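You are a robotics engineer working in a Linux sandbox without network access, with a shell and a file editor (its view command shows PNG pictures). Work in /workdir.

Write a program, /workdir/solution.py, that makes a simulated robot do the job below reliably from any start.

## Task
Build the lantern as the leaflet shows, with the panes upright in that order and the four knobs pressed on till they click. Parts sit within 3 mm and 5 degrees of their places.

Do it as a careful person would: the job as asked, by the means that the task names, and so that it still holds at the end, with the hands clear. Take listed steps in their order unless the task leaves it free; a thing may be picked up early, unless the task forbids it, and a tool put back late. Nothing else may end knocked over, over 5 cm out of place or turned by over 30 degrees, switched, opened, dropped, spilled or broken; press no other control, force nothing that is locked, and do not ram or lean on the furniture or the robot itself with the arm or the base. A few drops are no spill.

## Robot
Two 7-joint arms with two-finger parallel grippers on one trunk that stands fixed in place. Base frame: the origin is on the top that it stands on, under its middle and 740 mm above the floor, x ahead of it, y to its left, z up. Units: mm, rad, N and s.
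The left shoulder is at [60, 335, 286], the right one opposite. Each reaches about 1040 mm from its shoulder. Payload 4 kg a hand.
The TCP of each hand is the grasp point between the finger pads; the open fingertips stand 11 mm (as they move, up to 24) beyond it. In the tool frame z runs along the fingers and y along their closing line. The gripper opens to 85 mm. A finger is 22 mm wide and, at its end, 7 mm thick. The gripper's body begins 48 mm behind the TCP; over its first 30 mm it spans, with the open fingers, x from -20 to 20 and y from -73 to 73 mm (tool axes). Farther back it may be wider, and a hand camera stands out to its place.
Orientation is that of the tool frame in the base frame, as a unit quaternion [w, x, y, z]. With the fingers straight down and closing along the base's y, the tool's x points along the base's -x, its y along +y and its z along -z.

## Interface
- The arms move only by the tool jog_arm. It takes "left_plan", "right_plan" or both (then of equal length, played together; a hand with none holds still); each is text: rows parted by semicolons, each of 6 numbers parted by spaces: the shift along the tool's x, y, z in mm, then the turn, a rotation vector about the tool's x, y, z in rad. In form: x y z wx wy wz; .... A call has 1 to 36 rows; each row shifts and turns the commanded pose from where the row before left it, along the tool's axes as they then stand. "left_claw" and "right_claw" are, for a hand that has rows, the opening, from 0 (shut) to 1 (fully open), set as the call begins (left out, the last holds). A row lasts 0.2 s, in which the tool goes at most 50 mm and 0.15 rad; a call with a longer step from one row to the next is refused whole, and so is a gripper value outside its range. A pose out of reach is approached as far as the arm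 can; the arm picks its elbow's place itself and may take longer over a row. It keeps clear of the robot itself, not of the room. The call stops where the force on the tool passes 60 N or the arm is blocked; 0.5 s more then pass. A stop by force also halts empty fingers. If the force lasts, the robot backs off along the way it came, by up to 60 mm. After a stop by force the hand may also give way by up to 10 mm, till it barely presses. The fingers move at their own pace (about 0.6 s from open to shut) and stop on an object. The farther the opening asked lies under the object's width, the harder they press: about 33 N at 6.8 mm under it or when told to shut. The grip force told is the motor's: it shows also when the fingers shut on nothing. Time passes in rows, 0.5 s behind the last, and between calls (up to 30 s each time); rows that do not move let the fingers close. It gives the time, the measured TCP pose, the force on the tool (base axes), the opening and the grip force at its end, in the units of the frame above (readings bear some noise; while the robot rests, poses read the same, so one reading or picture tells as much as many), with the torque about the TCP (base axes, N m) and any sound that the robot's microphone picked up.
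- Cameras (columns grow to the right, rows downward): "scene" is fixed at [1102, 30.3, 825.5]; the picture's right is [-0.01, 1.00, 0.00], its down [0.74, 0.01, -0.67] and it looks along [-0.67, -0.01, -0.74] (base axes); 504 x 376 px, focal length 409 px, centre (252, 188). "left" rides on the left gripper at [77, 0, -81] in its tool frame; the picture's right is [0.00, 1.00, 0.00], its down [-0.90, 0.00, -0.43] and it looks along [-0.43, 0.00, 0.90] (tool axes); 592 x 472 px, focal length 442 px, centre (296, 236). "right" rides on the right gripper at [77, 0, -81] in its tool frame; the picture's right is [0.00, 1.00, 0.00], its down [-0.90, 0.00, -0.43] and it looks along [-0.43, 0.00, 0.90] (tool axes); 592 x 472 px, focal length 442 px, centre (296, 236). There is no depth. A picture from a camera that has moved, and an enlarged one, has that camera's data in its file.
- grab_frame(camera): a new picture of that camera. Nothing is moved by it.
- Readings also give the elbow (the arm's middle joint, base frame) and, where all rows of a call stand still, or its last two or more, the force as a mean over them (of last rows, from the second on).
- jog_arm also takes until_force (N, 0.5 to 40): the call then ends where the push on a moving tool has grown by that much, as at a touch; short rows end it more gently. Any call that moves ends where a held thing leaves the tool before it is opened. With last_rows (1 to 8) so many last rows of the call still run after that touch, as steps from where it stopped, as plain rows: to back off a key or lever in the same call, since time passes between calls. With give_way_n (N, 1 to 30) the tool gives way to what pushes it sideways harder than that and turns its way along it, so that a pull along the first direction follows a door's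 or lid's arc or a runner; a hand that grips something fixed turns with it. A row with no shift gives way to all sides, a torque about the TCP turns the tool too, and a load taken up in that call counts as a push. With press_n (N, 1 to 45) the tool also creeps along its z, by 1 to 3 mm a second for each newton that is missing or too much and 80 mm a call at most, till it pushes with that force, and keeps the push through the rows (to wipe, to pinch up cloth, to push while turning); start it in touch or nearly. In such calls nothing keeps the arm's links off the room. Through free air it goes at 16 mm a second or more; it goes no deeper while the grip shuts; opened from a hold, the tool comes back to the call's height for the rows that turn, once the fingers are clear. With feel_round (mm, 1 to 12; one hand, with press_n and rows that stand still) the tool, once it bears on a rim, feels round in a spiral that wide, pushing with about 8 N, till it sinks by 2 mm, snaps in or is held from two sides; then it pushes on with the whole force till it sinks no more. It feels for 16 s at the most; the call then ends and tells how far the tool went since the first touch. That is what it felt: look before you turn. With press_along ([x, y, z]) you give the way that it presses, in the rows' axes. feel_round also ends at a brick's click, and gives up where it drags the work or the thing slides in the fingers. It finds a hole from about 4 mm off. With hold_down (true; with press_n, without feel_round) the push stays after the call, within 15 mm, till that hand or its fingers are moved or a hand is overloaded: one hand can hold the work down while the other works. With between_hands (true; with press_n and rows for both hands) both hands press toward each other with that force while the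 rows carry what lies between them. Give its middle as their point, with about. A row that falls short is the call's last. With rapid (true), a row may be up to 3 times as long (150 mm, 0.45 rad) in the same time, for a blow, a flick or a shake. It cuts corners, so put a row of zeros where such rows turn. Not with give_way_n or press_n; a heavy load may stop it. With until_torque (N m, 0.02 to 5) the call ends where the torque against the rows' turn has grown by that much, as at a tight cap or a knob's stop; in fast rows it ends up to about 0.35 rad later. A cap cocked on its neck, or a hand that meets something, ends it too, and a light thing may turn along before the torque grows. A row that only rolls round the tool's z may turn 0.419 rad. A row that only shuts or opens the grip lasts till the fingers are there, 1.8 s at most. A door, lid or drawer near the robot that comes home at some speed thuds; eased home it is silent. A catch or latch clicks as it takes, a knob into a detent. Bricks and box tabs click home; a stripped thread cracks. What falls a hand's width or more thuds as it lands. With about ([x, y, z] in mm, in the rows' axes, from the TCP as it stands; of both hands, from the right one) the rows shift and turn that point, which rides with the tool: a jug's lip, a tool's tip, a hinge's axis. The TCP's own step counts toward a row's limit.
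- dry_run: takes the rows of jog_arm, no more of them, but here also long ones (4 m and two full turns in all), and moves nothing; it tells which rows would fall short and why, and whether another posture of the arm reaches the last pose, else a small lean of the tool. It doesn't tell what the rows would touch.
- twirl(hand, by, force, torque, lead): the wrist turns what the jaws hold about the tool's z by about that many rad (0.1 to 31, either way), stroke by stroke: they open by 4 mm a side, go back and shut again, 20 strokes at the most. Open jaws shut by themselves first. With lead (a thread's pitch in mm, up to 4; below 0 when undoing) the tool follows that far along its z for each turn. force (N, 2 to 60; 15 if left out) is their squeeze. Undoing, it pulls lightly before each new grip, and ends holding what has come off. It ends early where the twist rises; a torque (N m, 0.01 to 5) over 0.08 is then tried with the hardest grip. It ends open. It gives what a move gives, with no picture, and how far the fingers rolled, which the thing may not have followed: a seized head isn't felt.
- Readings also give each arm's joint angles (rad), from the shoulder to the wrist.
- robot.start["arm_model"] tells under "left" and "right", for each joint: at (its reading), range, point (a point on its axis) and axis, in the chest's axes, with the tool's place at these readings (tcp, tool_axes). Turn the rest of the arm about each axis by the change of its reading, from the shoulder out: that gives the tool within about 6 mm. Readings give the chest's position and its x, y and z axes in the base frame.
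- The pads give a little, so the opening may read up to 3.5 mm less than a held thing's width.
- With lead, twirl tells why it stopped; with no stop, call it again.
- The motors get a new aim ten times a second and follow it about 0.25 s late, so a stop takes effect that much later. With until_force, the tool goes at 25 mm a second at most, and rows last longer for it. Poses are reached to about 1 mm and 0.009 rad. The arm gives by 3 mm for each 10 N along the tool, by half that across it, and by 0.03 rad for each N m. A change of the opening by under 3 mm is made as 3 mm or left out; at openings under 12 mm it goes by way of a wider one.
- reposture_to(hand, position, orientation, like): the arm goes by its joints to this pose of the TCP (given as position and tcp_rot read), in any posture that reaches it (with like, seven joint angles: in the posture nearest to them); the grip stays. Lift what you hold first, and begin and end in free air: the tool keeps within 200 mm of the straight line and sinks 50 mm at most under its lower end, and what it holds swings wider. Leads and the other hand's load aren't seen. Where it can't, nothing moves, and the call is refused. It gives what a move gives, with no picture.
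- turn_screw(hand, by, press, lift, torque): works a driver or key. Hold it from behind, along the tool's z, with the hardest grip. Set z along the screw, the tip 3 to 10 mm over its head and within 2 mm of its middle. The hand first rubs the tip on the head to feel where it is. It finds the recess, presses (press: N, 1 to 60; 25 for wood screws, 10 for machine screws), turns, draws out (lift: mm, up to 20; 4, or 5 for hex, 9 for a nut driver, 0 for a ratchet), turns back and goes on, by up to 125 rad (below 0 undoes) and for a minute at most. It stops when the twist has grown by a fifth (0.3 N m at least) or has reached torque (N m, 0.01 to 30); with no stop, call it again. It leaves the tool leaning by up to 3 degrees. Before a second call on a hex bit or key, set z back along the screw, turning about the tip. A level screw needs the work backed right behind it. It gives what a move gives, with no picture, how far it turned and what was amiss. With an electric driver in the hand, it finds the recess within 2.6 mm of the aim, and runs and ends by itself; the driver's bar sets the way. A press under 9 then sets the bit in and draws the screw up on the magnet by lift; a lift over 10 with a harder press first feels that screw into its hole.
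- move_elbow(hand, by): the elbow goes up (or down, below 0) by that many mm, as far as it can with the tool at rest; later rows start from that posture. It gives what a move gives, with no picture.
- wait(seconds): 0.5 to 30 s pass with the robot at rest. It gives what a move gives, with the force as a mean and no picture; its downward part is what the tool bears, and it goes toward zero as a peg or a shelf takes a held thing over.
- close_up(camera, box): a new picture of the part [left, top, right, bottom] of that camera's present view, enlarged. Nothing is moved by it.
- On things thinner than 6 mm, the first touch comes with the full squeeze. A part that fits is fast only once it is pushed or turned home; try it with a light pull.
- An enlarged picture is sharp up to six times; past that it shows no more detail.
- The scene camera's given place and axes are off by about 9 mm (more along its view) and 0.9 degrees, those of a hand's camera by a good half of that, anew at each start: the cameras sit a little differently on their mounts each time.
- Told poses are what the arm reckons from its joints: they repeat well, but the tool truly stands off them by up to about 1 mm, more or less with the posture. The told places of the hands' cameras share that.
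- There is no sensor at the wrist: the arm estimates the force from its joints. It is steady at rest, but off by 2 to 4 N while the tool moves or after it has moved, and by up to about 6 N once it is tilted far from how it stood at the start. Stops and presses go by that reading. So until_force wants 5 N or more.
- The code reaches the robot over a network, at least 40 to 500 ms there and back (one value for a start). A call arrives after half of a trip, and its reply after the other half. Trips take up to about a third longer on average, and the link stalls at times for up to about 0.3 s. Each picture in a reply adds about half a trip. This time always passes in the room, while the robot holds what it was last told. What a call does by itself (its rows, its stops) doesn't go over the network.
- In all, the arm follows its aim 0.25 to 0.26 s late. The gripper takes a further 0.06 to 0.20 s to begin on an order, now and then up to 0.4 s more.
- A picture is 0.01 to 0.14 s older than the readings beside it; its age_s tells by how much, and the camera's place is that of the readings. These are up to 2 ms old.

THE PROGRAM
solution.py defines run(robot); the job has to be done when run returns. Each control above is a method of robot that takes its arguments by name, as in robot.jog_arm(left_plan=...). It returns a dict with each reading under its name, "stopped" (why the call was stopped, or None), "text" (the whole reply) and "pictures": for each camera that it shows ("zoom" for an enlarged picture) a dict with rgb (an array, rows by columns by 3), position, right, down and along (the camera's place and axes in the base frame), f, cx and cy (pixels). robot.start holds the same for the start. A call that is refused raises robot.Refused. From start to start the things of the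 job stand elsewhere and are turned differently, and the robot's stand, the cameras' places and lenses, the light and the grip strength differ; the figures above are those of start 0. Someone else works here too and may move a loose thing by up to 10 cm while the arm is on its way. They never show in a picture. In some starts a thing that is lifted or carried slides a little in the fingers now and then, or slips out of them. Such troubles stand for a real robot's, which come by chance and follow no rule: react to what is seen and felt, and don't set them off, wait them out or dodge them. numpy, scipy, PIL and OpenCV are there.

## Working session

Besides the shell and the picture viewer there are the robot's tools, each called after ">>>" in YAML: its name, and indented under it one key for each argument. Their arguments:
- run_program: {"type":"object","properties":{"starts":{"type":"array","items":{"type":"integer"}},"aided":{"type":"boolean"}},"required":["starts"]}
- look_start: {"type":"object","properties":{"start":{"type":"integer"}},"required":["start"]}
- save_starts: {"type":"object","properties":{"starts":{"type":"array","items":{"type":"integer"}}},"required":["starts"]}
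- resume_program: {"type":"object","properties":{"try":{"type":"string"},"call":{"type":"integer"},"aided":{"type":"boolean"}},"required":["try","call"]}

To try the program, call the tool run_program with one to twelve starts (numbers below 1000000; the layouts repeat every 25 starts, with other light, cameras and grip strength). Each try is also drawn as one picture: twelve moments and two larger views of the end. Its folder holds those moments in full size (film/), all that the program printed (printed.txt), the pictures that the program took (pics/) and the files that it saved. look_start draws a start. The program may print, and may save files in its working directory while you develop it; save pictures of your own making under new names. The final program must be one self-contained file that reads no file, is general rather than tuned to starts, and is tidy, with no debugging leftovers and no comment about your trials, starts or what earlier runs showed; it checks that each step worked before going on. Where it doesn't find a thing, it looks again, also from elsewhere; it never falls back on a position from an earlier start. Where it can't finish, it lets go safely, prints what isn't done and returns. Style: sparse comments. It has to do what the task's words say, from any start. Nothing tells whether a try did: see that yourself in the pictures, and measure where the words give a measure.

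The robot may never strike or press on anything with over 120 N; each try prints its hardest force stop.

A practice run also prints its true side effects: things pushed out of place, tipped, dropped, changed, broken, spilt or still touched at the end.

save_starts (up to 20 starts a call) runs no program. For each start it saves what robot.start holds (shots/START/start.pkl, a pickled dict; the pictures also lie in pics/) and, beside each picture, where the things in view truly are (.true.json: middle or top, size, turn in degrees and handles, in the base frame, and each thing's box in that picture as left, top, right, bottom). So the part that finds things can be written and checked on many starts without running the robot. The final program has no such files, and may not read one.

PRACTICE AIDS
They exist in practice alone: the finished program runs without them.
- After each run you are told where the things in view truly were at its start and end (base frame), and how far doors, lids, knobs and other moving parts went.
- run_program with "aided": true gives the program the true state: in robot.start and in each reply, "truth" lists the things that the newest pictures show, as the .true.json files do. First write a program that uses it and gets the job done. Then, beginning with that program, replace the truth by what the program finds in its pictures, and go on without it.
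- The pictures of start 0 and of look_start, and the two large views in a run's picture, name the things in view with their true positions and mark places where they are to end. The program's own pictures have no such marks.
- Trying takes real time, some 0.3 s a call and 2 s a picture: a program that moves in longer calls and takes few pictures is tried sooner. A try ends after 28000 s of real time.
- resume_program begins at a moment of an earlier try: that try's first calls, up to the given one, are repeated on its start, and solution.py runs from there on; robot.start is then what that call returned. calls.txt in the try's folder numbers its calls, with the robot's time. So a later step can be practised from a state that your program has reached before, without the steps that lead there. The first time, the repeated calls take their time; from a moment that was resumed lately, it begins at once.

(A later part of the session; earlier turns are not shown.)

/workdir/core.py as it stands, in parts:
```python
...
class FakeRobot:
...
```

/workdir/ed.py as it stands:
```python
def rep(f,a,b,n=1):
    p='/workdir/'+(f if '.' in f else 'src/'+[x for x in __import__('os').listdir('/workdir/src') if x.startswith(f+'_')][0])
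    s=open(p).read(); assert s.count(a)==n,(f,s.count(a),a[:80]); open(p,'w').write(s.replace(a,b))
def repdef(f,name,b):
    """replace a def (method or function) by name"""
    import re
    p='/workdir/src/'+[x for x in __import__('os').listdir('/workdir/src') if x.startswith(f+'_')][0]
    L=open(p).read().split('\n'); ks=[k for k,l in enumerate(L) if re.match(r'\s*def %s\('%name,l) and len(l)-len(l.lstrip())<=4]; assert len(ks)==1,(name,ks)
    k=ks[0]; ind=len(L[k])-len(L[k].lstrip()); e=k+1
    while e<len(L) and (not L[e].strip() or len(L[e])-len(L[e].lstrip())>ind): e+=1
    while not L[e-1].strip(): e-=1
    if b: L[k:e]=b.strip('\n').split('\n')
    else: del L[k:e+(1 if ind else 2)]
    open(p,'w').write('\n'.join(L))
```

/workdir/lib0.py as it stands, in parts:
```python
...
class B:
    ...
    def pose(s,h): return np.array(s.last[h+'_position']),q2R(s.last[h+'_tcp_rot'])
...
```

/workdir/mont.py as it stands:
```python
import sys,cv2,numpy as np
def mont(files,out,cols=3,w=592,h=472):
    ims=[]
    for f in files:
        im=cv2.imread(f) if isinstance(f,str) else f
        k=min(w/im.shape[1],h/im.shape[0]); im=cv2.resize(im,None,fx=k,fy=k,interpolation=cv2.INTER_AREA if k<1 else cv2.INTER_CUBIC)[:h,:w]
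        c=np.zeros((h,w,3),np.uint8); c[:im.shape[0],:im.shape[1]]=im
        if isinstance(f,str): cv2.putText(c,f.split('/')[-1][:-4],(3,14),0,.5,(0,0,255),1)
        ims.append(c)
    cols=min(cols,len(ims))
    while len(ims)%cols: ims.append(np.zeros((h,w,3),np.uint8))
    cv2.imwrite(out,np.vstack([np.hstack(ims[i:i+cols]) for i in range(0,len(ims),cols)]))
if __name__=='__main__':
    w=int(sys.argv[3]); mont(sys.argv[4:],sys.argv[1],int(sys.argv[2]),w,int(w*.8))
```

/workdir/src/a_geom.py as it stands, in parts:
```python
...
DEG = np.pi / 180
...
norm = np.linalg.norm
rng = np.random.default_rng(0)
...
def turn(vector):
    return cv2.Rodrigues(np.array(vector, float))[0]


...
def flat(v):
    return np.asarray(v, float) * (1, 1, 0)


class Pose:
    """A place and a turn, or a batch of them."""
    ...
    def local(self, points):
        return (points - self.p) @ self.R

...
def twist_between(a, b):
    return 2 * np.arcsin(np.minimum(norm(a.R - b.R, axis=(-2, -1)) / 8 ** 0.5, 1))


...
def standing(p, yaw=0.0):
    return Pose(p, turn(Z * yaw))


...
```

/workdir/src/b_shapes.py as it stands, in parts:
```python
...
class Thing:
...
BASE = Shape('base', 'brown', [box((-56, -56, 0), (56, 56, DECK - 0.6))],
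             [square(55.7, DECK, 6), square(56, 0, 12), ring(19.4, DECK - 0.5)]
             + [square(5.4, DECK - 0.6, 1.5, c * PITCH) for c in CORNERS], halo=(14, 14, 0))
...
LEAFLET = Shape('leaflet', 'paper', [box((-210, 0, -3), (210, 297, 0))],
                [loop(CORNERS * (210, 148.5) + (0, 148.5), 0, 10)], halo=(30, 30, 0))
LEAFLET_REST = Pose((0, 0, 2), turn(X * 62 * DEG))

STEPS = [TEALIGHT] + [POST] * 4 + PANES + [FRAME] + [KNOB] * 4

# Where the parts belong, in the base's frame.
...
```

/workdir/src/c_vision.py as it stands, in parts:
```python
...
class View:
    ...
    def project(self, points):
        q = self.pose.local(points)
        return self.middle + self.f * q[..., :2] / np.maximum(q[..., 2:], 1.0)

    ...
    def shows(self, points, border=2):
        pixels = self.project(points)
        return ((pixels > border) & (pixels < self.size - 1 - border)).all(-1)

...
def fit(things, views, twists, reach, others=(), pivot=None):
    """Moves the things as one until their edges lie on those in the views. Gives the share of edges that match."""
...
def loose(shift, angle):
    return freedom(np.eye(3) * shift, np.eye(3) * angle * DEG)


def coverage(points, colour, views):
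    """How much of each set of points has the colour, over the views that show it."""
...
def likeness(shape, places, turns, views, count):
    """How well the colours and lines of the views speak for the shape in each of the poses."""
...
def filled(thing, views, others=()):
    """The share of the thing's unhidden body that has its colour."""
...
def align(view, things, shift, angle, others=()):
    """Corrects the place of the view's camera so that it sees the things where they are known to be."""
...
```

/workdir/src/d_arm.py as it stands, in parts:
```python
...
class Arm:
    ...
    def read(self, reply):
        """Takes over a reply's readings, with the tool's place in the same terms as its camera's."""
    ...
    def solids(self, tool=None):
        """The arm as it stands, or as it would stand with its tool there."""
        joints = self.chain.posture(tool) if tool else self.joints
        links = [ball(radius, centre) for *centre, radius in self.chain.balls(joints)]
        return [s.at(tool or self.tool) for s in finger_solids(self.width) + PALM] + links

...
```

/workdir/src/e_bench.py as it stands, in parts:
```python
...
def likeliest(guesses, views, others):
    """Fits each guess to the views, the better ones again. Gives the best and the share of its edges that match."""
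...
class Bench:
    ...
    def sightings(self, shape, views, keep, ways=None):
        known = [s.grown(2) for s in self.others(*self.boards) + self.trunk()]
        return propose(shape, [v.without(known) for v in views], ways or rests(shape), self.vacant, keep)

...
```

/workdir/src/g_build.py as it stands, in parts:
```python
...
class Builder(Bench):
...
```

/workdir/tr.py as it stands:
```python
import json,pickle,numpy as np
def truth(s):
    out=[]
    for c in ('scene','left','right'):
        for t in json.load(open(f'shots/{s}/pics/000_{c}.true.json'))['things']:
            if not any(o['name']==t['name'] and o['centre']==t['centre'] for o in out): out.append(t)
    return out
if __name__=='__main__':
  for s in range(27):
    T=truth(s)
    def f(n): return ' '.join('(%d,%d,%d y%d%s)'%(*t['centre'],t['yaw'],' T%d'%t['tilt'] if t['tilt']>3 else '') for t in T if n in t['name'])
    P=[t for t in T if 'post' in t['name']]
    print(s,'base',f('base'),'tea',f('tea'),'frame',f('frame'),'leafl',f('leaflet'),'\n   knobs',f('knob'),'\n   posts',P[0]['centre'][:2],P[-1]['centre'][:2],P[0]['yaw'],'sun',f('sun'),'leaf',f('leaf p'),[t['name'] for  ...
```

View /workdir/v/a.png

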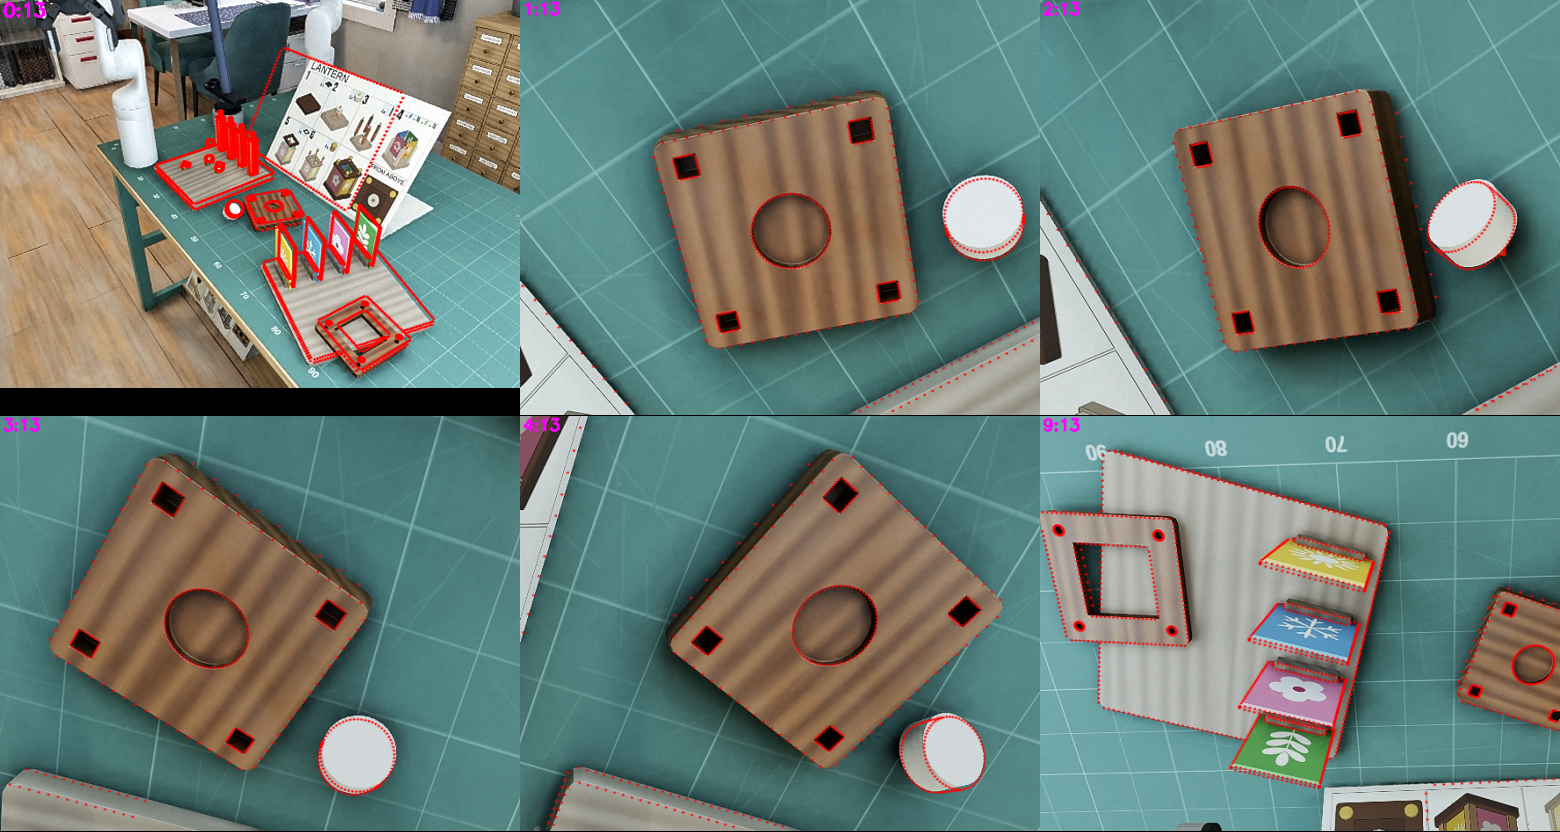

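```bash
cd /workdir && cat > t.py <<'E'
from core import *
from tr import truth
ims=[]
for s in range(29):
    T=[t for t in truth(s) if 'leaflet' in t['name']]
    if not T: continue
    t=T[0]; b=Builder(FakeRobot(s)); v=b.scene.sight
    L=Thing(LEAFLET,standing(flat(t['centre']),t['yaw']*DEG)@Pose((0,-93,0))@LEAFLET_REST)
    v.blockers=[x for a in b.arms for x in a.solids()]
    fit([L],[v],loose(12,1),30); fit([L],[v],loose(4,.5),10)
    xs,ys=np.meshgrid(np.arange(-230,230,1.5),np.arange(317,-20,-1.5))
    P=L.pose@np.c_[xs.ravel(),ys.ravel(),0*xs.ravel()]
    im=cv2.remap(v.rgb[:,:,::-1],v.project(P).reshape(*xs.shape,2).astype(np.float32),None,cv2.INTER_CUBIC); cv2.putText(im,str(s),(3,16),0,.6,(255,0,255),2); ims.append(im)
mont(ims,'v/a.png',6,307,225)
E
python3 t.py
```

```text
(no output)
```

View /workdir/v/a.png

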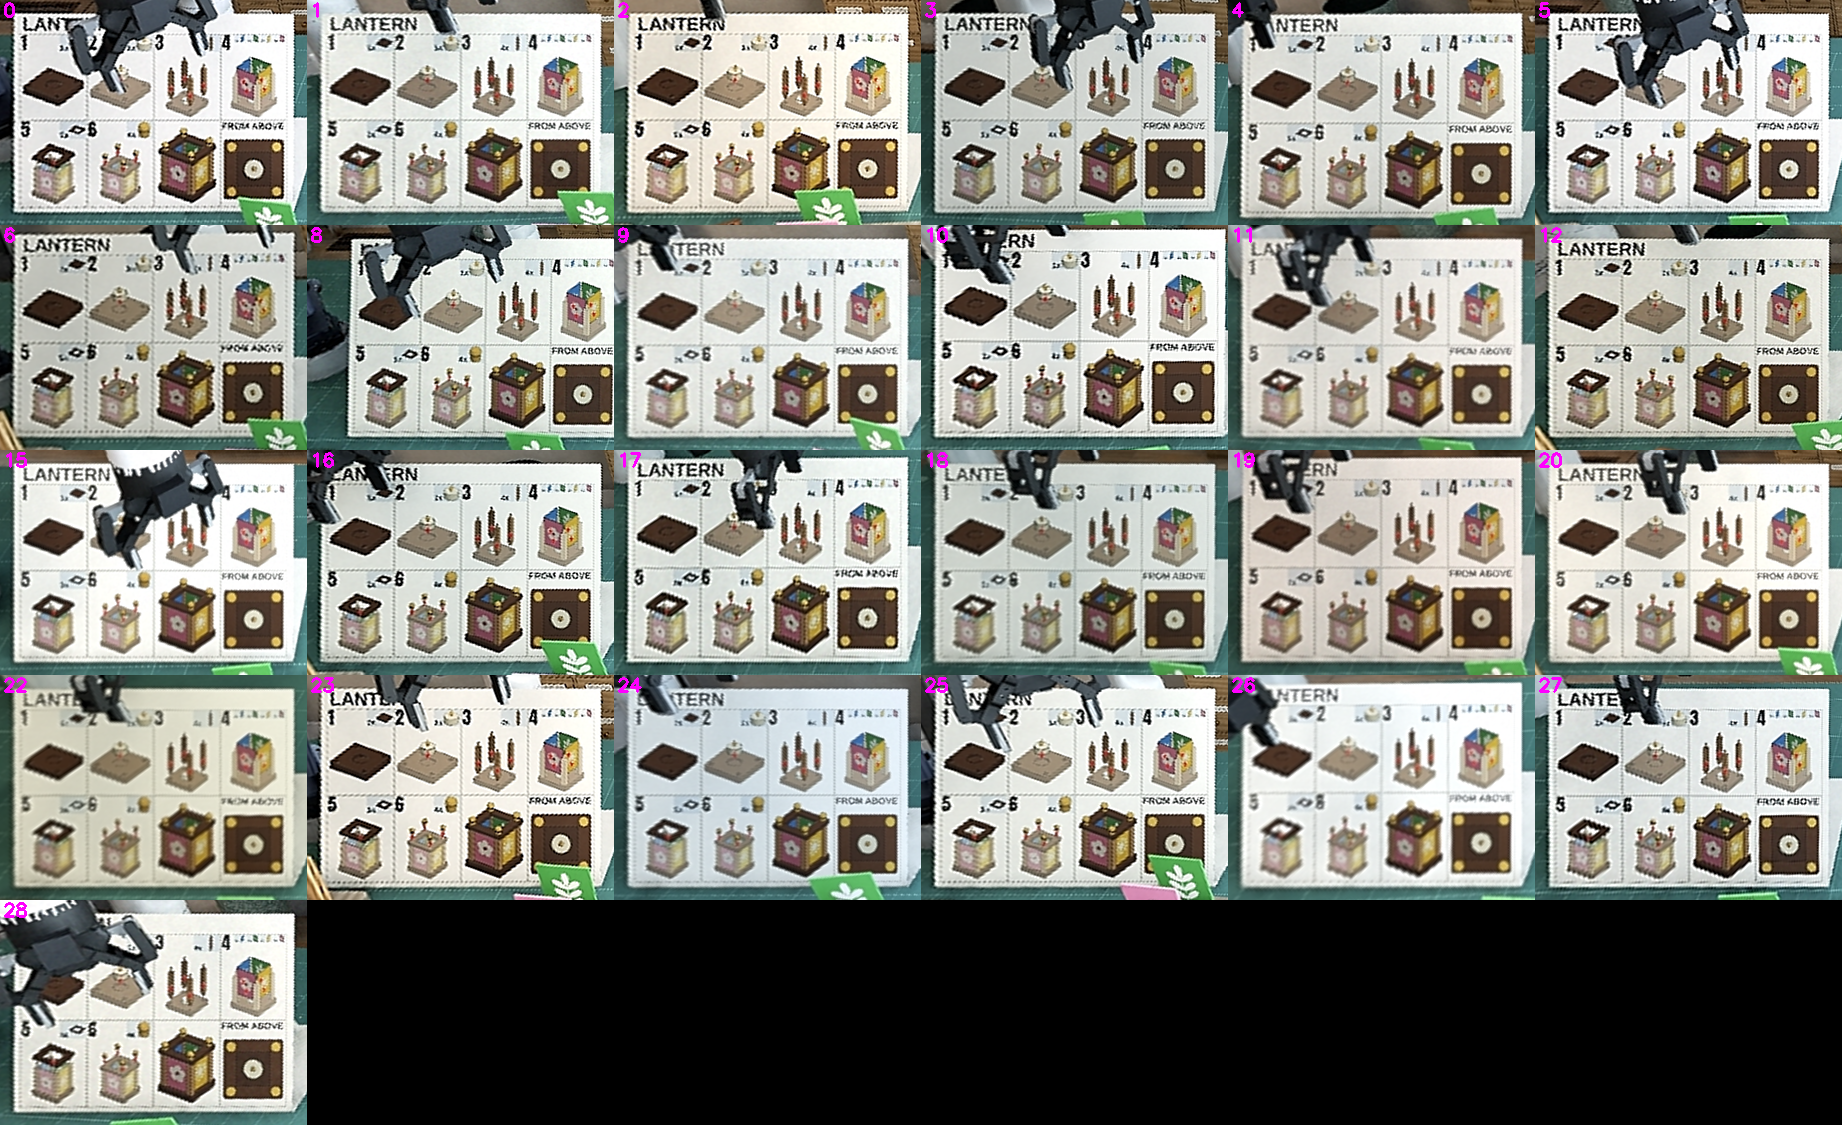

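```bash
cd /workdir
cat > t.py <<'E'
from core import *
from tr import truth
import os,time
FIG=rng.uniform((15,30,0),(190,100,0),(150,3))
for mode in (0,1):
  if mode: LEAFLET.cues['paper',-0.6]=FIG
  out=[]
  for s in sorted(map(int,os.listdir('shots')))[:45]:
    T=[t for t in truth(s) if 'leaflet' in t['name']]
    if not T: continue
    t=T[0]; b=Builder(FakeRobot(s)); v=b.scene.sight
    L=Thing(LEAFLET,standing(flat(t['centre']),t['yaw']*DEG)@Pose((0,-93,0))@LEAFLET_REST)
    v.blockers=[x for a in b.arms for x in a.solids()]
    tb=[t for t in truth(s) if 'base' in t['name']][0]; base=Thing(BASE,standing(flat(tb['centre']),tb['yaw']*DEG)); b.things=[base]
    align(v,[base],0,1.2)
    G=[g for g in b.sightings(LEAFLET,[v],4,[LEAFLET_REST]) if flat(base.centre-g.centre)@g.pose.z>0]
    g,sh=likeliest(G[:1],[v],[])
    out.append('%d:%s'%(s,'%.0f/%.0f/%.2f'%(norm(g.centre-L.centre),twist_between(g.pose,L.pose)/DEG,sh) if g else None))
  print(mode,*out)
E
time python3 t.py
```

```text
0 0:3/1/0.73 1:9/3/0.43 2:525/179/0.55 3:2/0/0.74 4:30/2/0.53 5:2/0/0.72 6:3/1/0.66 8:4/0/0.56 9:10/3/0.38 10:12/5/0.31 11:2/0/0.67 12:2/1/0.62 15:2/0/0.70 16:2/0/0.53 17:2/1/0.64 18:4/0/0.64 19:15/1/0.42 20:4/0/0.59 22:5/0/0.60 23:547/180/0.90 24:18/0/0.48 25:518/179/0.65 26:4/0/0.55 27:10/3/0.38 28:3/1/0.56 31:3/1/0.62 33:8/2/0.44 34:10/4/0.40 35:20/1/0.50 36:3/0/0.68 37:19/2/0.40 39:2/1/0.70 41:4/0/0.59 42:554/179/0.97 43:4/0/0.66 44:1/0/0.59 45:16/1/0.42 51:4/0/0.55 52:5/1/0.56 53:761/173/0.36 56:44/14/0.24
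1 0:3/1/0.74 1:3/0/0.56 2:4/1/0.70 3:2/0/0.74 4:7/3/0.42 5:2/0/0.72 6:2/1/0.66 8:4/0/0.56 9:10/3/0.38 10:6/0/0.56 11:2/0/0.67 12:2/1/0.62 15:3/0/0.70 16:2/0/0.53 17:2/1/0.64 18:4/0/0.64 19:2/0/0.55 20:4/0/0.59 22:5/0/0.60 23:546/180/0.88 24:18/0/0.48 25:524/180/0.69 26:4/0/0.55 27:7/0/0.51 28:3/1/0.56 31:3/1/0.62 33:4/0/0.65 34:10/4/0.40 35:4/1/0.54 36:3/0/0.68 37:5/1/0.47 39:2/1/0.70 41:4/0/0.59 42:3/1/0.61 43:4/0/0.66 44:1/0/0.59 45:5/0/0.55 51:4/0/0.51 52:4/1/0.56 53:4/1/0.63 56:6/0/0.70
real	1m25.298s
user	1m22.235s
sys	0m2.764s
```

```bash
cd /workdir && python3 - <<'E'
from ed import *
rep('b','''LEAFLET_REST = Pose((0, 0, 2), turn(X * 62 * DEG))
''','''LEAFLET_REST = Pose((0, 0, 2), turn(X * 62 * DEG))
LEAFLET.cues['paper', -0.6] = rng.uniform((15, 30, 0), (190, 100, 0), (150, 3))  # its two dark figures
LEAFLET.cues['mat', 0.6] = LEAFLET_REST.local(rng.uniform((-210, -18, 0), (210, -4, 0), (150, 3)))
''')
s=open('t.py').read().replace("for mode in (0,1):","for mode in (0,):").replace("[:45]","")
open('t.py','w').write(s)
E
time python3 t.py; grep -n "likeliest.*base\|calibrate\|TROUBLE\|inspect.*base" runs/016_start7/log.txt | head -20 | cut -c1-170;  grep -n "likeliest.*base\|calibrate\|TROUBLE\|inspect.*base" runs/016_start8/log.txt | head -24 | cut -c1-170
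```

```text
0 0:3/1/0.74 1:3/0/0.56 2:510/180/0.50 3:2/0/0.74 4:4/0/0.49 5:2/0/0.72 6:3/1/0.66 8:4/0/0.56 9:4/0/0.51 10:12/0/0.52 11:2/0/0.67 12:2/1/0.62 15:3/0/0.70 16:2/0/0.53 17:3/1/0.64 18:4/0/0.64 19:3/0/0.55 20:4/0/0.59 22:5/0/0.60 23:544/180/0.85 24:3/1/0.44 25:516/180/0.63 26:4/0/0.55 27:7/0/0.51 28:3/1/0.57 31:3/1/0.62 33:4/0/0.65 34:3/0/0.51 35:4/1/0.55 36:3/0/0.68 37:102/1/0.50 39:2/1/0.70 41:4/0/0.59 42:514/179/0.98 43:4/0/0.65 44:1/0/0.59 45:5/0/0.56 51:519/177/0.62 52:5/1/0.56 53:4/1/0.63 56:499/180/0.49 58:4/0/0.58 59:2/0/0.48 60:2/0/0.59 61:1/0/0.56 62:2/1/0.64 64:527/179/0.48 66:2/0/0.65 67:2/1/0.58 68:5/0/0.46 69:1/0/0.53 70:4/0/0.51 93:2/0/0.43
2:[c14 t38 v2]   likeliest 3 base c[411.6  67.4  10.1] yaw-28.8 lean0.0/0 0.24 0.87
3:[c14 t38 v2]   likeliest 2 base c[411.6  67.4  10.1] yaw-28.7 lean0.0/0 0.24 0.87
4:[c14 t38 v2]   likeliest 2 base c[411.6  67.4  10.1] yaw-28.8 lean0.0/0 0.24 0.87
5:[c14 t38 v2]   likeliest 2 base c[411.6  67.4  10.1] yaw-28.7 lean0.0/0 0.24 0.87
6:[c14 t38 v2] inspect False base c[432.5  67.9   9.7] yaw151.1 lean0.0/0
7:[c20 t48 v4]   likeliest 3 base c[683.4 264.    9.3] yaw-59.2 lean0.0/0 0.2 0.49
8:[c20 t48 v4]   likeliest 2 base c[683.4 264.    9.3] yaw-59.2 lean0.0/0 0.2 0.49
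9:[c20 t48 v4]   likeliest 2 base c[683.4 264.    9.3] yaw-59.2 lean0.0/0 0.2 0.49
10:[c20 t48 v4]   likeliest 2 base c[683.4 264.    9.3] yaw-59.2 lean0.0/0 0.2 0.49
11:[c20 t48 v4] inspect False base c[708.8 266.6   9.7] yaw121.2 lean0.0/0
13:[c27 t63 v7]   likeliest 3 base c[442.6  58.5  12.5] yaw151.1 lean0.0/0 0.23 0.86
14:[c27 t63 v7]   likeliest 2 base c[442.7  58.3  13.3] yaw151.2 lean0.0/0 0.23 0.86
15:[c27 t63 v7]   likeliest 2 base c[442.7  58.3  13.4] yaw151.2 lean0.0/0 0.23 0.86
16:[c27 t63 v7]   likeliest 2 base c[442.7  58.3  13.4] yaw151.2 lean0.0/0 0.23 0.86
17:[c27 t63 v7] inspect False base c[433.5  66.8   9.7] yaw154.1 lean0.0/0
18:[c33 t72 v9]   likeliest 3 base c[711.2 265.5   8. ] yaw120.6 lean0.0/0 0.21 0.57
19:[c33 t72 v9]   likeliest 2 base c[711.2 265.5   8. ] yaw120.6 lean0.0/0 0.21 0.57
20:[c33 t72 v9]   likeliest 2 base c[711.2 265.5   8. ] yaw120.6 lean0.0/0 0.21 0.57
21:[c33 t72 v9]   likeliest 2 base c[711.2 265.5   8. ] yaw120.6 lean0.0/0 0.21 0.57
22:[c33 t72 v9] inspect False base c[707.4 266.6   9.7] yaw121.7 lean0.0/0
3:[c14 t40 v2]   likeliest 3 base c[421.6   3.3   4. ] yaw43.1 lean0.0/0 0.49 0.91
4:[c14 t40 v2]   likeliest 2 base c[421.7   3.3   3.8] yaw43.1 lean0.0/0 0.49 0.91
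5:[c14 t40 v2]   likeliest 2 base c[421.7   3.3   3.8] yaw43.1 lean0.0/0 0.49 0.9
6:[c14 t40 v2]   likeliest 2 base c[421.7   3.3   3.8] yaw43.1 lean0.0/0 0.49 0.91
7:[c14 t40 v2] inspect True base c[421.7   3.3   3.8] yaw43.1 lean0.0/0
11:[c32 t77 v8]   calibrate None [0. 0. 0.] [0. 0. 0.] base c[421.7   3.3   3.8] yaw43.1 lean0.0/0
12:[c32 t77 v8]   calibrate None [0. 0. 0.] [0. 0. 0.] base c[421.7   3.3   3.8] yaw43.1 lean0.0/0
19:[c39 t86 v11] TROUBLE the right camera could not be measured
21:[c47 t105 v14]   likeliest 3 base c[421.3   3.1   4.1] yaw43.1 lean0.0/0 0.48 0.9
22:[c47 t105 v14]   likeliest 2 base c[421.6   3.1   3.5] yaw43.1 lean0.0/0 0.5 0.9
23:[c47 t105 v14]   likeliest 2 base c[421.6   3.1   3.5] yaw43.1 lean0.0/0 0.5 0.9
24:[c47 t105 v14]   likeliest 2 base c[421.6   3.1   3.5] yaw43.1 lean0.0/0 0.5 0.9
25:[c47 t105 v14] inspect True base c[421.6   3.1   3.5] yaw43.1 lean0.0/0
29:[c65 t142 v20]   calibrate None [0. 0. 0.] [0. 0. 0.] base c[421.6   3.1   3.5] yaw43.1 lean0.0/0
30:[c65 t142 v20]   calibrate None [0. 0. 0.] [0. 0. 0.] base c[421.6   3.1   3.5] yaw43.1 lean0.0/0
37:[c72 t151 v23] TROUBLE the right camera could not be measured
39:[c80 t170 v26]   likeliest 3 base c[421.5   3.2   4.1] yaw43.1 lean0.0/0 0.49 0.9
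40:[c80 t170 v26]   likeliest 2 base c[421.7   3.2   3.8] yaw43.1 lean0.0/0 0.49 0.9
41:[c80 t170 v26]   likeliest 2 base c[421.7   3.2   3.8] yaw43.1 lean0.0/0 0.49 0.9
42:[c80 t170 v26]   likeliest 2 base c[421.7   3.2   3.8] yaw43.1 lean0.0/0 0.49 0.9
43:[c80 t170 v26] inspect True base c[421.7   3.2   3.8] yaw43.1 lean0.0/0
46:[c98 t207 v32]   calibrate None [0. 0. 0.] [0. 0. 0.] base c[421.7   3.2   3.8] yaw43.1 lean0.0/0
47:[c98 t207 v32]   calibrate None [0. 0. 0.] [0. 0. 0.] base c[421.7   3.2   3.8] yaw43.1 lean0.0/0
54:[c105 t216 v35] TROUBLE the right camera could not be measured
real	1m12.420s
user	1m10.571s
sys	0m1.858s
```

```bash
cd /workdir && cat > t.py <<'E'
from core import *
from tr import truth
import os,time
for s in (2,23,25,37,42,51,56,64):
    t=[t for t in truth(s) if 'leaflet' in t['name']][0]; b=Builder(FakeRobot(s)); v=b.scene.sight
    L=Thing(LEAFLET,standing(flat(t['centre']),t['yaw']*DEG)@Pose((0,-93,0))@LEAFLET_REST)
    v.blockers=[x for a in b.arms for x in a.solids()]
    tb=[t for t in truth(s) if 'base' in t['name']][0]; base=Thing(BASE,standing(flat(tb['centre']),tb['yaw']*DEG)); b.things=[base]
    align(v,[base],0,1.2)
    G=[g for g in b.sightings(LEAFLET,[v],8,[LEAFLET_REST]) if flat(base.centre-g.centre)@g.pose.z>0]
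    print(s)
    for g in [L]+G[:3]:
        print('  %.0f/%.0f'%(norm(g.centre-L.centre),twist_between(g.pose,L.pose)/DEG), likeness(LEAFLET,g.pose.p[None],g.pose.R[None],[v],120), [(k,coverage(g.pose@p,k[0],[v]).round(2)) for k,p in LEAFLET.cues.items()], v.shows(g.pose@LEAFLET.inside).mean().round(2))
E
time python3 t.py | sed 's/np.float..//g'
```

```text
2
  0/0 [1.38] [(('paper', 1), (0.66)), (('paper', -1), (0.23)), (('paper', -0.6), (0.08)), (('mat', 0.6), (0.69))] 1.0
  494/180 [1.67] [(('paper', 1), (0.15)), (('paper', -1), (0.06)), (('paper', -0.6), (0.01)), (('mat', 0.6), (1.0))] 1.0
  503/180 [1.66] [(('paper', 1), (0.2)), (('paper', -1), (0.07)), (('paper', -0.6), (0.0)), (('mat', 0.6), (1.0))] 1.0
  531/180 [1.62] [(('paper', 1), (0.32)), (('paper', -1), (0.02)), (('paper', -0.6), (0.01)), (('mat', 0.6), (1.0))] 0.97
23
  0/0 [1.32] [(('paper', 1), (0.61)), (('paper', -1), (0.1)), (('paper', -0.6), (0.09)), (('mat', 0.6), (0.58))] 1.0
  550/179 [1.55] [(('paper', 1), (0.24)), (('paper', -1), (0.08)), (('paper', -0.6), (0.02)), (('mat', 0.6), (0.85))] 1.0
  521/179 [1.53] [(('paper', 1), (0.11)), (('paper', -1), (0.11)), (('paper', -0.6), (0.02)), (('mat', 0.6), (0.81))] 1.0
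  573/179 [1.39] [(('paper', 1), (0.24)), (('paper', -1), (0.08)), (('paper', -0.6), (0.04)), (('mat', 0.6), (0.87))] 0.85
25
  0/0 [1.33] [(('paper', 1), (0.68)), (('paper', -1), (0.14)), (('paper', -0.6), (0.15)), (('mat', 0.6), (0.67))] 1.0
  508/180 [1.31] [(('paper', 1), (0.18)), (('paper', -1), (0.05)), (('paper', -0.6), (0.15)), (('mat', 0.6), (0.95))] 1.0
  5/0 [1.45] [(('paper', 1), (0.69)), (('paper', -1), (0.15)), (('paper', -0.6), (0.09)), (('mat', 0.6), (0.67))] 1.0
  507/179 [1.28] [(('paper', 1), (0.11)), (('paper', -1), (0.07)), (('paper', -0.6), (0.02)), (('mat', 0.6), (0.95))] 1.0
37
  0/0 [1.28] [(('paper', 1), (0.66)), (('paper', -1), (0.24)), (('paper', -0.6), (0.07)), (('mat', 0.6), (0.81))] 1.0
  2/2 [1.32] [(('paper', 1), (0.69)), (('paper', -1), (0.2)), (('paper', -0.6), (0.1)), (('mat', 0.6), (0.79))] 1.0
  96/0 [1.11] [(('paper', 1), (0.67)), (('paper', -1), (0.09)), (('paper', -0.6), (0.36)), (('mat', 0.6), (0.87))] 1.0
  162/25 [0.87] [(('paper', 1), (0.47)), (('paper', -1), (0.16)), (('paper', -0.6), (0.0)), (('mat', 0.6), (0.58))] 1.0
42
  0/0 [1.44] [(('paper', 1), (0.67)), (('paper', -1), (0.12)), (('paper', -0.6), (0.12)), (('mat', 0.6), (0.77))] 1.0
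  551/180 [1.68] [(('paper', 1), (0.44)), (('paper', -1), (0.3)), (('paper', -0.6), (0.05)), (('mat', 0.6), (1.0))] 1.0
  516/180 [1.67] [(('paper', 1), (0.31)), (('paper', -1), (0.21)), (('paper', -0.6), (0.13)), (('mat', 0.6), (1.0))] 1.0
  536/180 [1.67] [(('paper', 1), (0.49)), (('paper', -1), (0.37)), (('paper', -0.6), (0.04)), (('mat', 0.6), (1.0))] 1.0
51
  0/0 [1.27] [(('paper', 1), (0.57)), (('paper', -1), (0.15)), (('paper', -0.6), (0.08)), (('mat', 0.6), (0.75))] 1.0
  3/1 [1.3] [(('paper', 1), (0.58)), (('paper', -1), (0.12)), (('paper', -0.6), (0.06)), (('mat', 0.6), (0.75))] 1.0
  541/177 [1.34] [(('paper', 1), (0.02)), (('paper', -1), (0.01)), (('paper', -0.6), (0.01)), (('mat', 0.6), (0.83))] 0.99
  515/177 [1.33] [(('paper', 1), (0.02)), (('paper', -1), (0.02)), (('paper', -0.6), (0.02)), (('mat', 0.6), (0.98))] 0.99
56
  0/0 [1.26] [(('paper', 1), (0.51)), (('paper', -1), (0.11)), (('paper', -0.6), (0.11)), (('mat', 0.6), (0.82))] 1.0
  4/0 [1.4] [(('paper', 1), (0.54)), (('paper', -1), (0.1)), (('paper', -0.6), (0.09)), (('mat', 0.6), (0.88))] 1.0
  488/179 [1.32] [(('paper', 1), (0.31)), (('paper', -1), (0.05)), (('paper', -0.6), (0.0)), (('mat', 0.6), (1.0))] 1.0
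  512/179 [1.31] [(('paper', 1), (0.32)), (('paper', -1), (0.06)), (('paper', -0.6), (0.0)), (('mat', 0.6), (1.0))] 1.0
64
  0/0 [1.42] [(('paper', 1), (0.59)), (('paper', -1), (0.14)), (('paper', -0.6), (0.12)), (('mat', 0.6), (0.91))] 1.0
  3/1 [1.53] [(('paper', 1), (0.63)), (('paper', -1), (0.13)), (('paper', -0.6), (0.14)), (('mat', 0.6), (0.97))] 1.0
  528/178 [1.2] [(('paper', 1), (0.15)), (('paper', -1), (0.07)), (('paper', -0.6), (0.09)), (('mat', 0.6), (1.0))] 1.0
  504/179 [1.2] [(('paper', 1), (0.04)), (('paper', -1), (0.06)), (('paper', -0.6), (0.02)), (('mat', 0.6), (1.0))] 1.0
real	0m12.576s
user	0m12.269s
sys	0m0.420s
```

```bash
cd /workdir && python3 - <<'E'
from ed import *
rep('b','''LEAFLET.cues['paper', -0.6] = rng.uniform((15, 30, 0), (190, 100, 0), (150, 3))  # its two dark figures
LEAFLET.cues['mat', 0.6] = LEAFLET_REST.local(rng.uniform((-210, -18, 0), (210, -4, 0), (150, 3)))
''','''LEAFLET.cues['paper', 2] = rng.uniform((-210, 0, 0), (210, 297, 0), (150, 3))
LEAFLET.cues['paper', -1.5] = rng.uniform((15, 30, 0), (190, 100, 0), (150, 3))  # its two dark figures
''')
E
cat > tl.py <<'E'
from core import *
from tr import truth
import os,time
out=[]
for s in sorted(map(int,os.listdir('shots'))):
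    T=[t for t in truth(s) if 'leaflet' in t['name']]
    if not T: continue
    t=T[0]; b=Builder(FakeRobot(s)); v=b.scene.sight
    L=Thing(LEAFLET,standing(flat(t['centre']),t['yaw']*DEG)@Pose((0,-93,0))@LEAFLET_REST)
    v.blockers=[x for a in b.arms for x in a.solids()]
    tb=[t for t in truth(s) if 'base' in t['name']][0]; base=Thing(BASE,standing(flat(tb['centre']),tb['yaw']*DEG)); b.things=[base]
    align(v,[base],0,1.2)
    G=[g for g in b.sightings(LEAFLET,[v],4,[LEAFLET_REST]) if flat(base.centre-g.centre)@g.pose.z>0]
    g,sh=likeliest(G[:1],[v],[])
    out.append('%d:%s'%(s,'%.0f/%.0f/%.2f/%.2f'%(norm(g.centre-L.centre),twist_between(g.pose,L.pose)/DEG,sh,likeness(LEAFLET,g.pose.p[None],g.pose.R[None],[v],120)[0]) if g else None))
print(*out)
E
time python3 tl.py
```

```text
0:137/71/0.31/1.31 1:9/3/0.43/2.24 2:4/1/0.70/2.11 3:2/0/0.74/2.16 4:42/3/0.54/2.36 5:3/0/0.72/2.30 6:135/66/0.30/1.69 8:4/0/0.56/2.17 9:10/3/0.38/2.41 10:12/0/0.52/2.19 11:2/0/0.67/2.39 12:2/1/0.62/2.14 15:3/0/0.71/2.25 16:2/0/0.53/2.08 17:2/1/0.64/2.06 18:4/0/0.64/2.09 19:3/0/0.55/2.09 20:4/0/0.59/2.19 22:5/0/0.60/2.18 23:142/70/0.28/1.16 24:3/1/0.44/2.18 25:131/67/0.31/1.71 26:10/3/0.41/2.42 27:7/0/0.51/2.13 28:3/1/0.57/2.08 31:3/1/0.62/2.35 33:4/0/0.65/2.13 34:10/4/0.40/2.14 35:12/4/0.38/2.19 36:3/0/0.68/2.12 37:88/44/0.36/1.79 39:113/60/0.32/1.58 41:4/0/0.59/2.17 42:3/1/0.61/2.14 43:4/0/0.66/2.27 44:1/0/0.59/2.11 45:5/0/0.56/1.98 51:129/58/0.32/1.52 52:5/1/0.56/2.40 53:721/171/0.33/2.02 56:165/78/0.33/0.81 58:3/0/0.58/2.10 59:16/0/0.56/1.96 60:2/0/0.59/2.22 61:1/0/0.56/2.16 62:2/1/0.64/2.20 64:116/58/0.28/1.61 66:2/0/0.65/2.34 67:20/3/0.45/2.05 68:4/0/0.46/2.12 69:1/0/0.53/2.30 70:4/0/0.51/2.14 93:11/3/0.40/2.42
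real	0m53.978s
user	0m52.631s
sys	0m1.489s
```

```bash
cd /workdir && sed -i 's/\[v\],4,\[LEAF/[v],30,[LEAF/' tl.py && time python3 tl.py
```

```text
0:128/74/0.29/1.54 1:9/3/0.43/2.24 2:4/1/0.70/2.11 3:2/0/0.74/2.16 4:43/3/0.54/2.37 5:2/0/0.72/2.31 6:124/69/0.32/1.33 8:4/0/0.56/2.17 9:18/0/0.49/2.16 10:12/0/0.52/2.19 11:2/0/0.67/2.38 12:2/1/0.62/2.14 15:2/0/0.70/2.24 16:2/0/0.53/2.08 17:2/1/0.64/2.07 18:4/0/0.64/2.09 19:3/0/0.55/2.09 20:4/0/0.59/2.19 22:5/0/0.60/2.18 23:146/79/0.30/1.37 24:18/0/0.48/2.14 25:130/67/0.31/1.71 26:4/0/0.55/2.36 27:10/3/0.38/2.21 28:100/56/0.30/1.64 31:3/1/0.62/2.35 33:4/0/0.65/2.13 34:5/0/0.50/2.07 35:12/4/0.38/2.17 36:3/0/0.68/2.12 37:124/49/0.34/1.25 39:113/60/0.32/1.58 41:4/0/0.59/2.17 42:4/1/0.61/2.14 43:4/0/0.66/2.27 44:1/0/0.59/2.11 45:5/0/0.56/1.97 51:135/58/0.32/1.53 52:3/1/0.53/2.28 53:721/171/0.33/2.04 56:164/78/0.33/0.81 58:4/2/0.49/2.23 59:16/0/0.56/1.96 60:2/0/0.59/2.22 61:1/0/0.56/2.17 62:2/1/0.64/2.20 64:119/60/0.28/1.61 66:2/0/0.65/2.34 67:19/3/0.45/2.08 68:5/0/0.46/2.13 69:1/0/0.53/2.30 70:4/0/0.51/2.14 93:11/3/0.40/2.42
real	4m2.272s
user	3m53.236s
sys	0m9.285s
```

```bash
cd /workdir && sed -i "s/LEAFLET.cues\['paper', 2\]/LEAFLET.cues['paper', 0.6]/; s/LEAFLET.cues\['paper', -1.5\]/LEAFLET.cues['paper', -0.7]/" src/b_shapes.py && python3 - <<'E'
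s=open('tl.py').read().replace("[v],30,[LEAF","[v],8,[LEAF").replace("    g,sh=likeliest(G[:1],[v],[])\n","""    R=[likeliest([g],[v],[]) for g in G]
    g,sh=max(R,key=lambda r:likeness(LEAFLET,r[0].pose.p[None],r[0].pose.R[None],[v],120)[0]+filled(r[0],[v]),default=(None,0))
""")
open('tl.py','w').write(s)
E
time python3 tl.py
```

```text
0:3/1/0.74/1.29 1:9/3/0.43/1.33 2:4/1/0.69/1.31 3:2/0/0.74/1.41 4:42/3/0.54/1.52 5:2/0/0.72/1.49 6:3/1/0.66/1.31 8:4/0/0.56/1.37 9:10/3/0.38/1.49 10:12/5/0.30/1.33 11:2/0/0.67/1.52 12:2/1/0.62/1.34 15:2/0/0.70/1.46 16:2/0/0.53/1.27 17:2/1/0.64/1.28 18:4/0/0.64/1.34 19:9/3/0.36/1.42 20:4/0/0.59/1.33 22:5/0/0.60/1.39 23:2/0/0.63/1.33 24:18/0/0.48/1.32 25:4/0/0.70/1.41 26:4/0/0.55/1.46 27:10/4/0.38/1.36 28:8/3/0.43/1.37 31:3/1/0.62/1.37 33:4/0/0.65/1.29 34:5/0/0.50/1.29 35:20/1/0.50/1.14 36:3/0/0.68/1.44 37:22/3/0.39/1.23 39:2/1/0.70/1.44 41:4/0/0.59/1.29 42:3/1/0.61/1.32 43:4/0/0.66/1.43 44:1/0/0.59/1.24 45:5/0/0.55/1.19 51:3/0/0.54/1.16 52:5/1/0.56/1.52 53:732/173/0.32/1.03 56:7/0/0.70/1.16 58:4/0/0.58/1.31 59:16/0/0.56/1.22 60:11/1/0.56/1.44 61:1/0/0.56/1.36 62:2/1/0.64/1.36 64:6/0/0.53/1.23 66:2/0/0.65/1.45 67:20/3/0.45/1.27 68:4/0/0.46/1.28 69:1/0/0.53/1.47 70:4/0/0.51/1.29 93:11/3/0.40/1.52
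real	1m48.728s
user	1m46.724s
sys	0m1.991s
```

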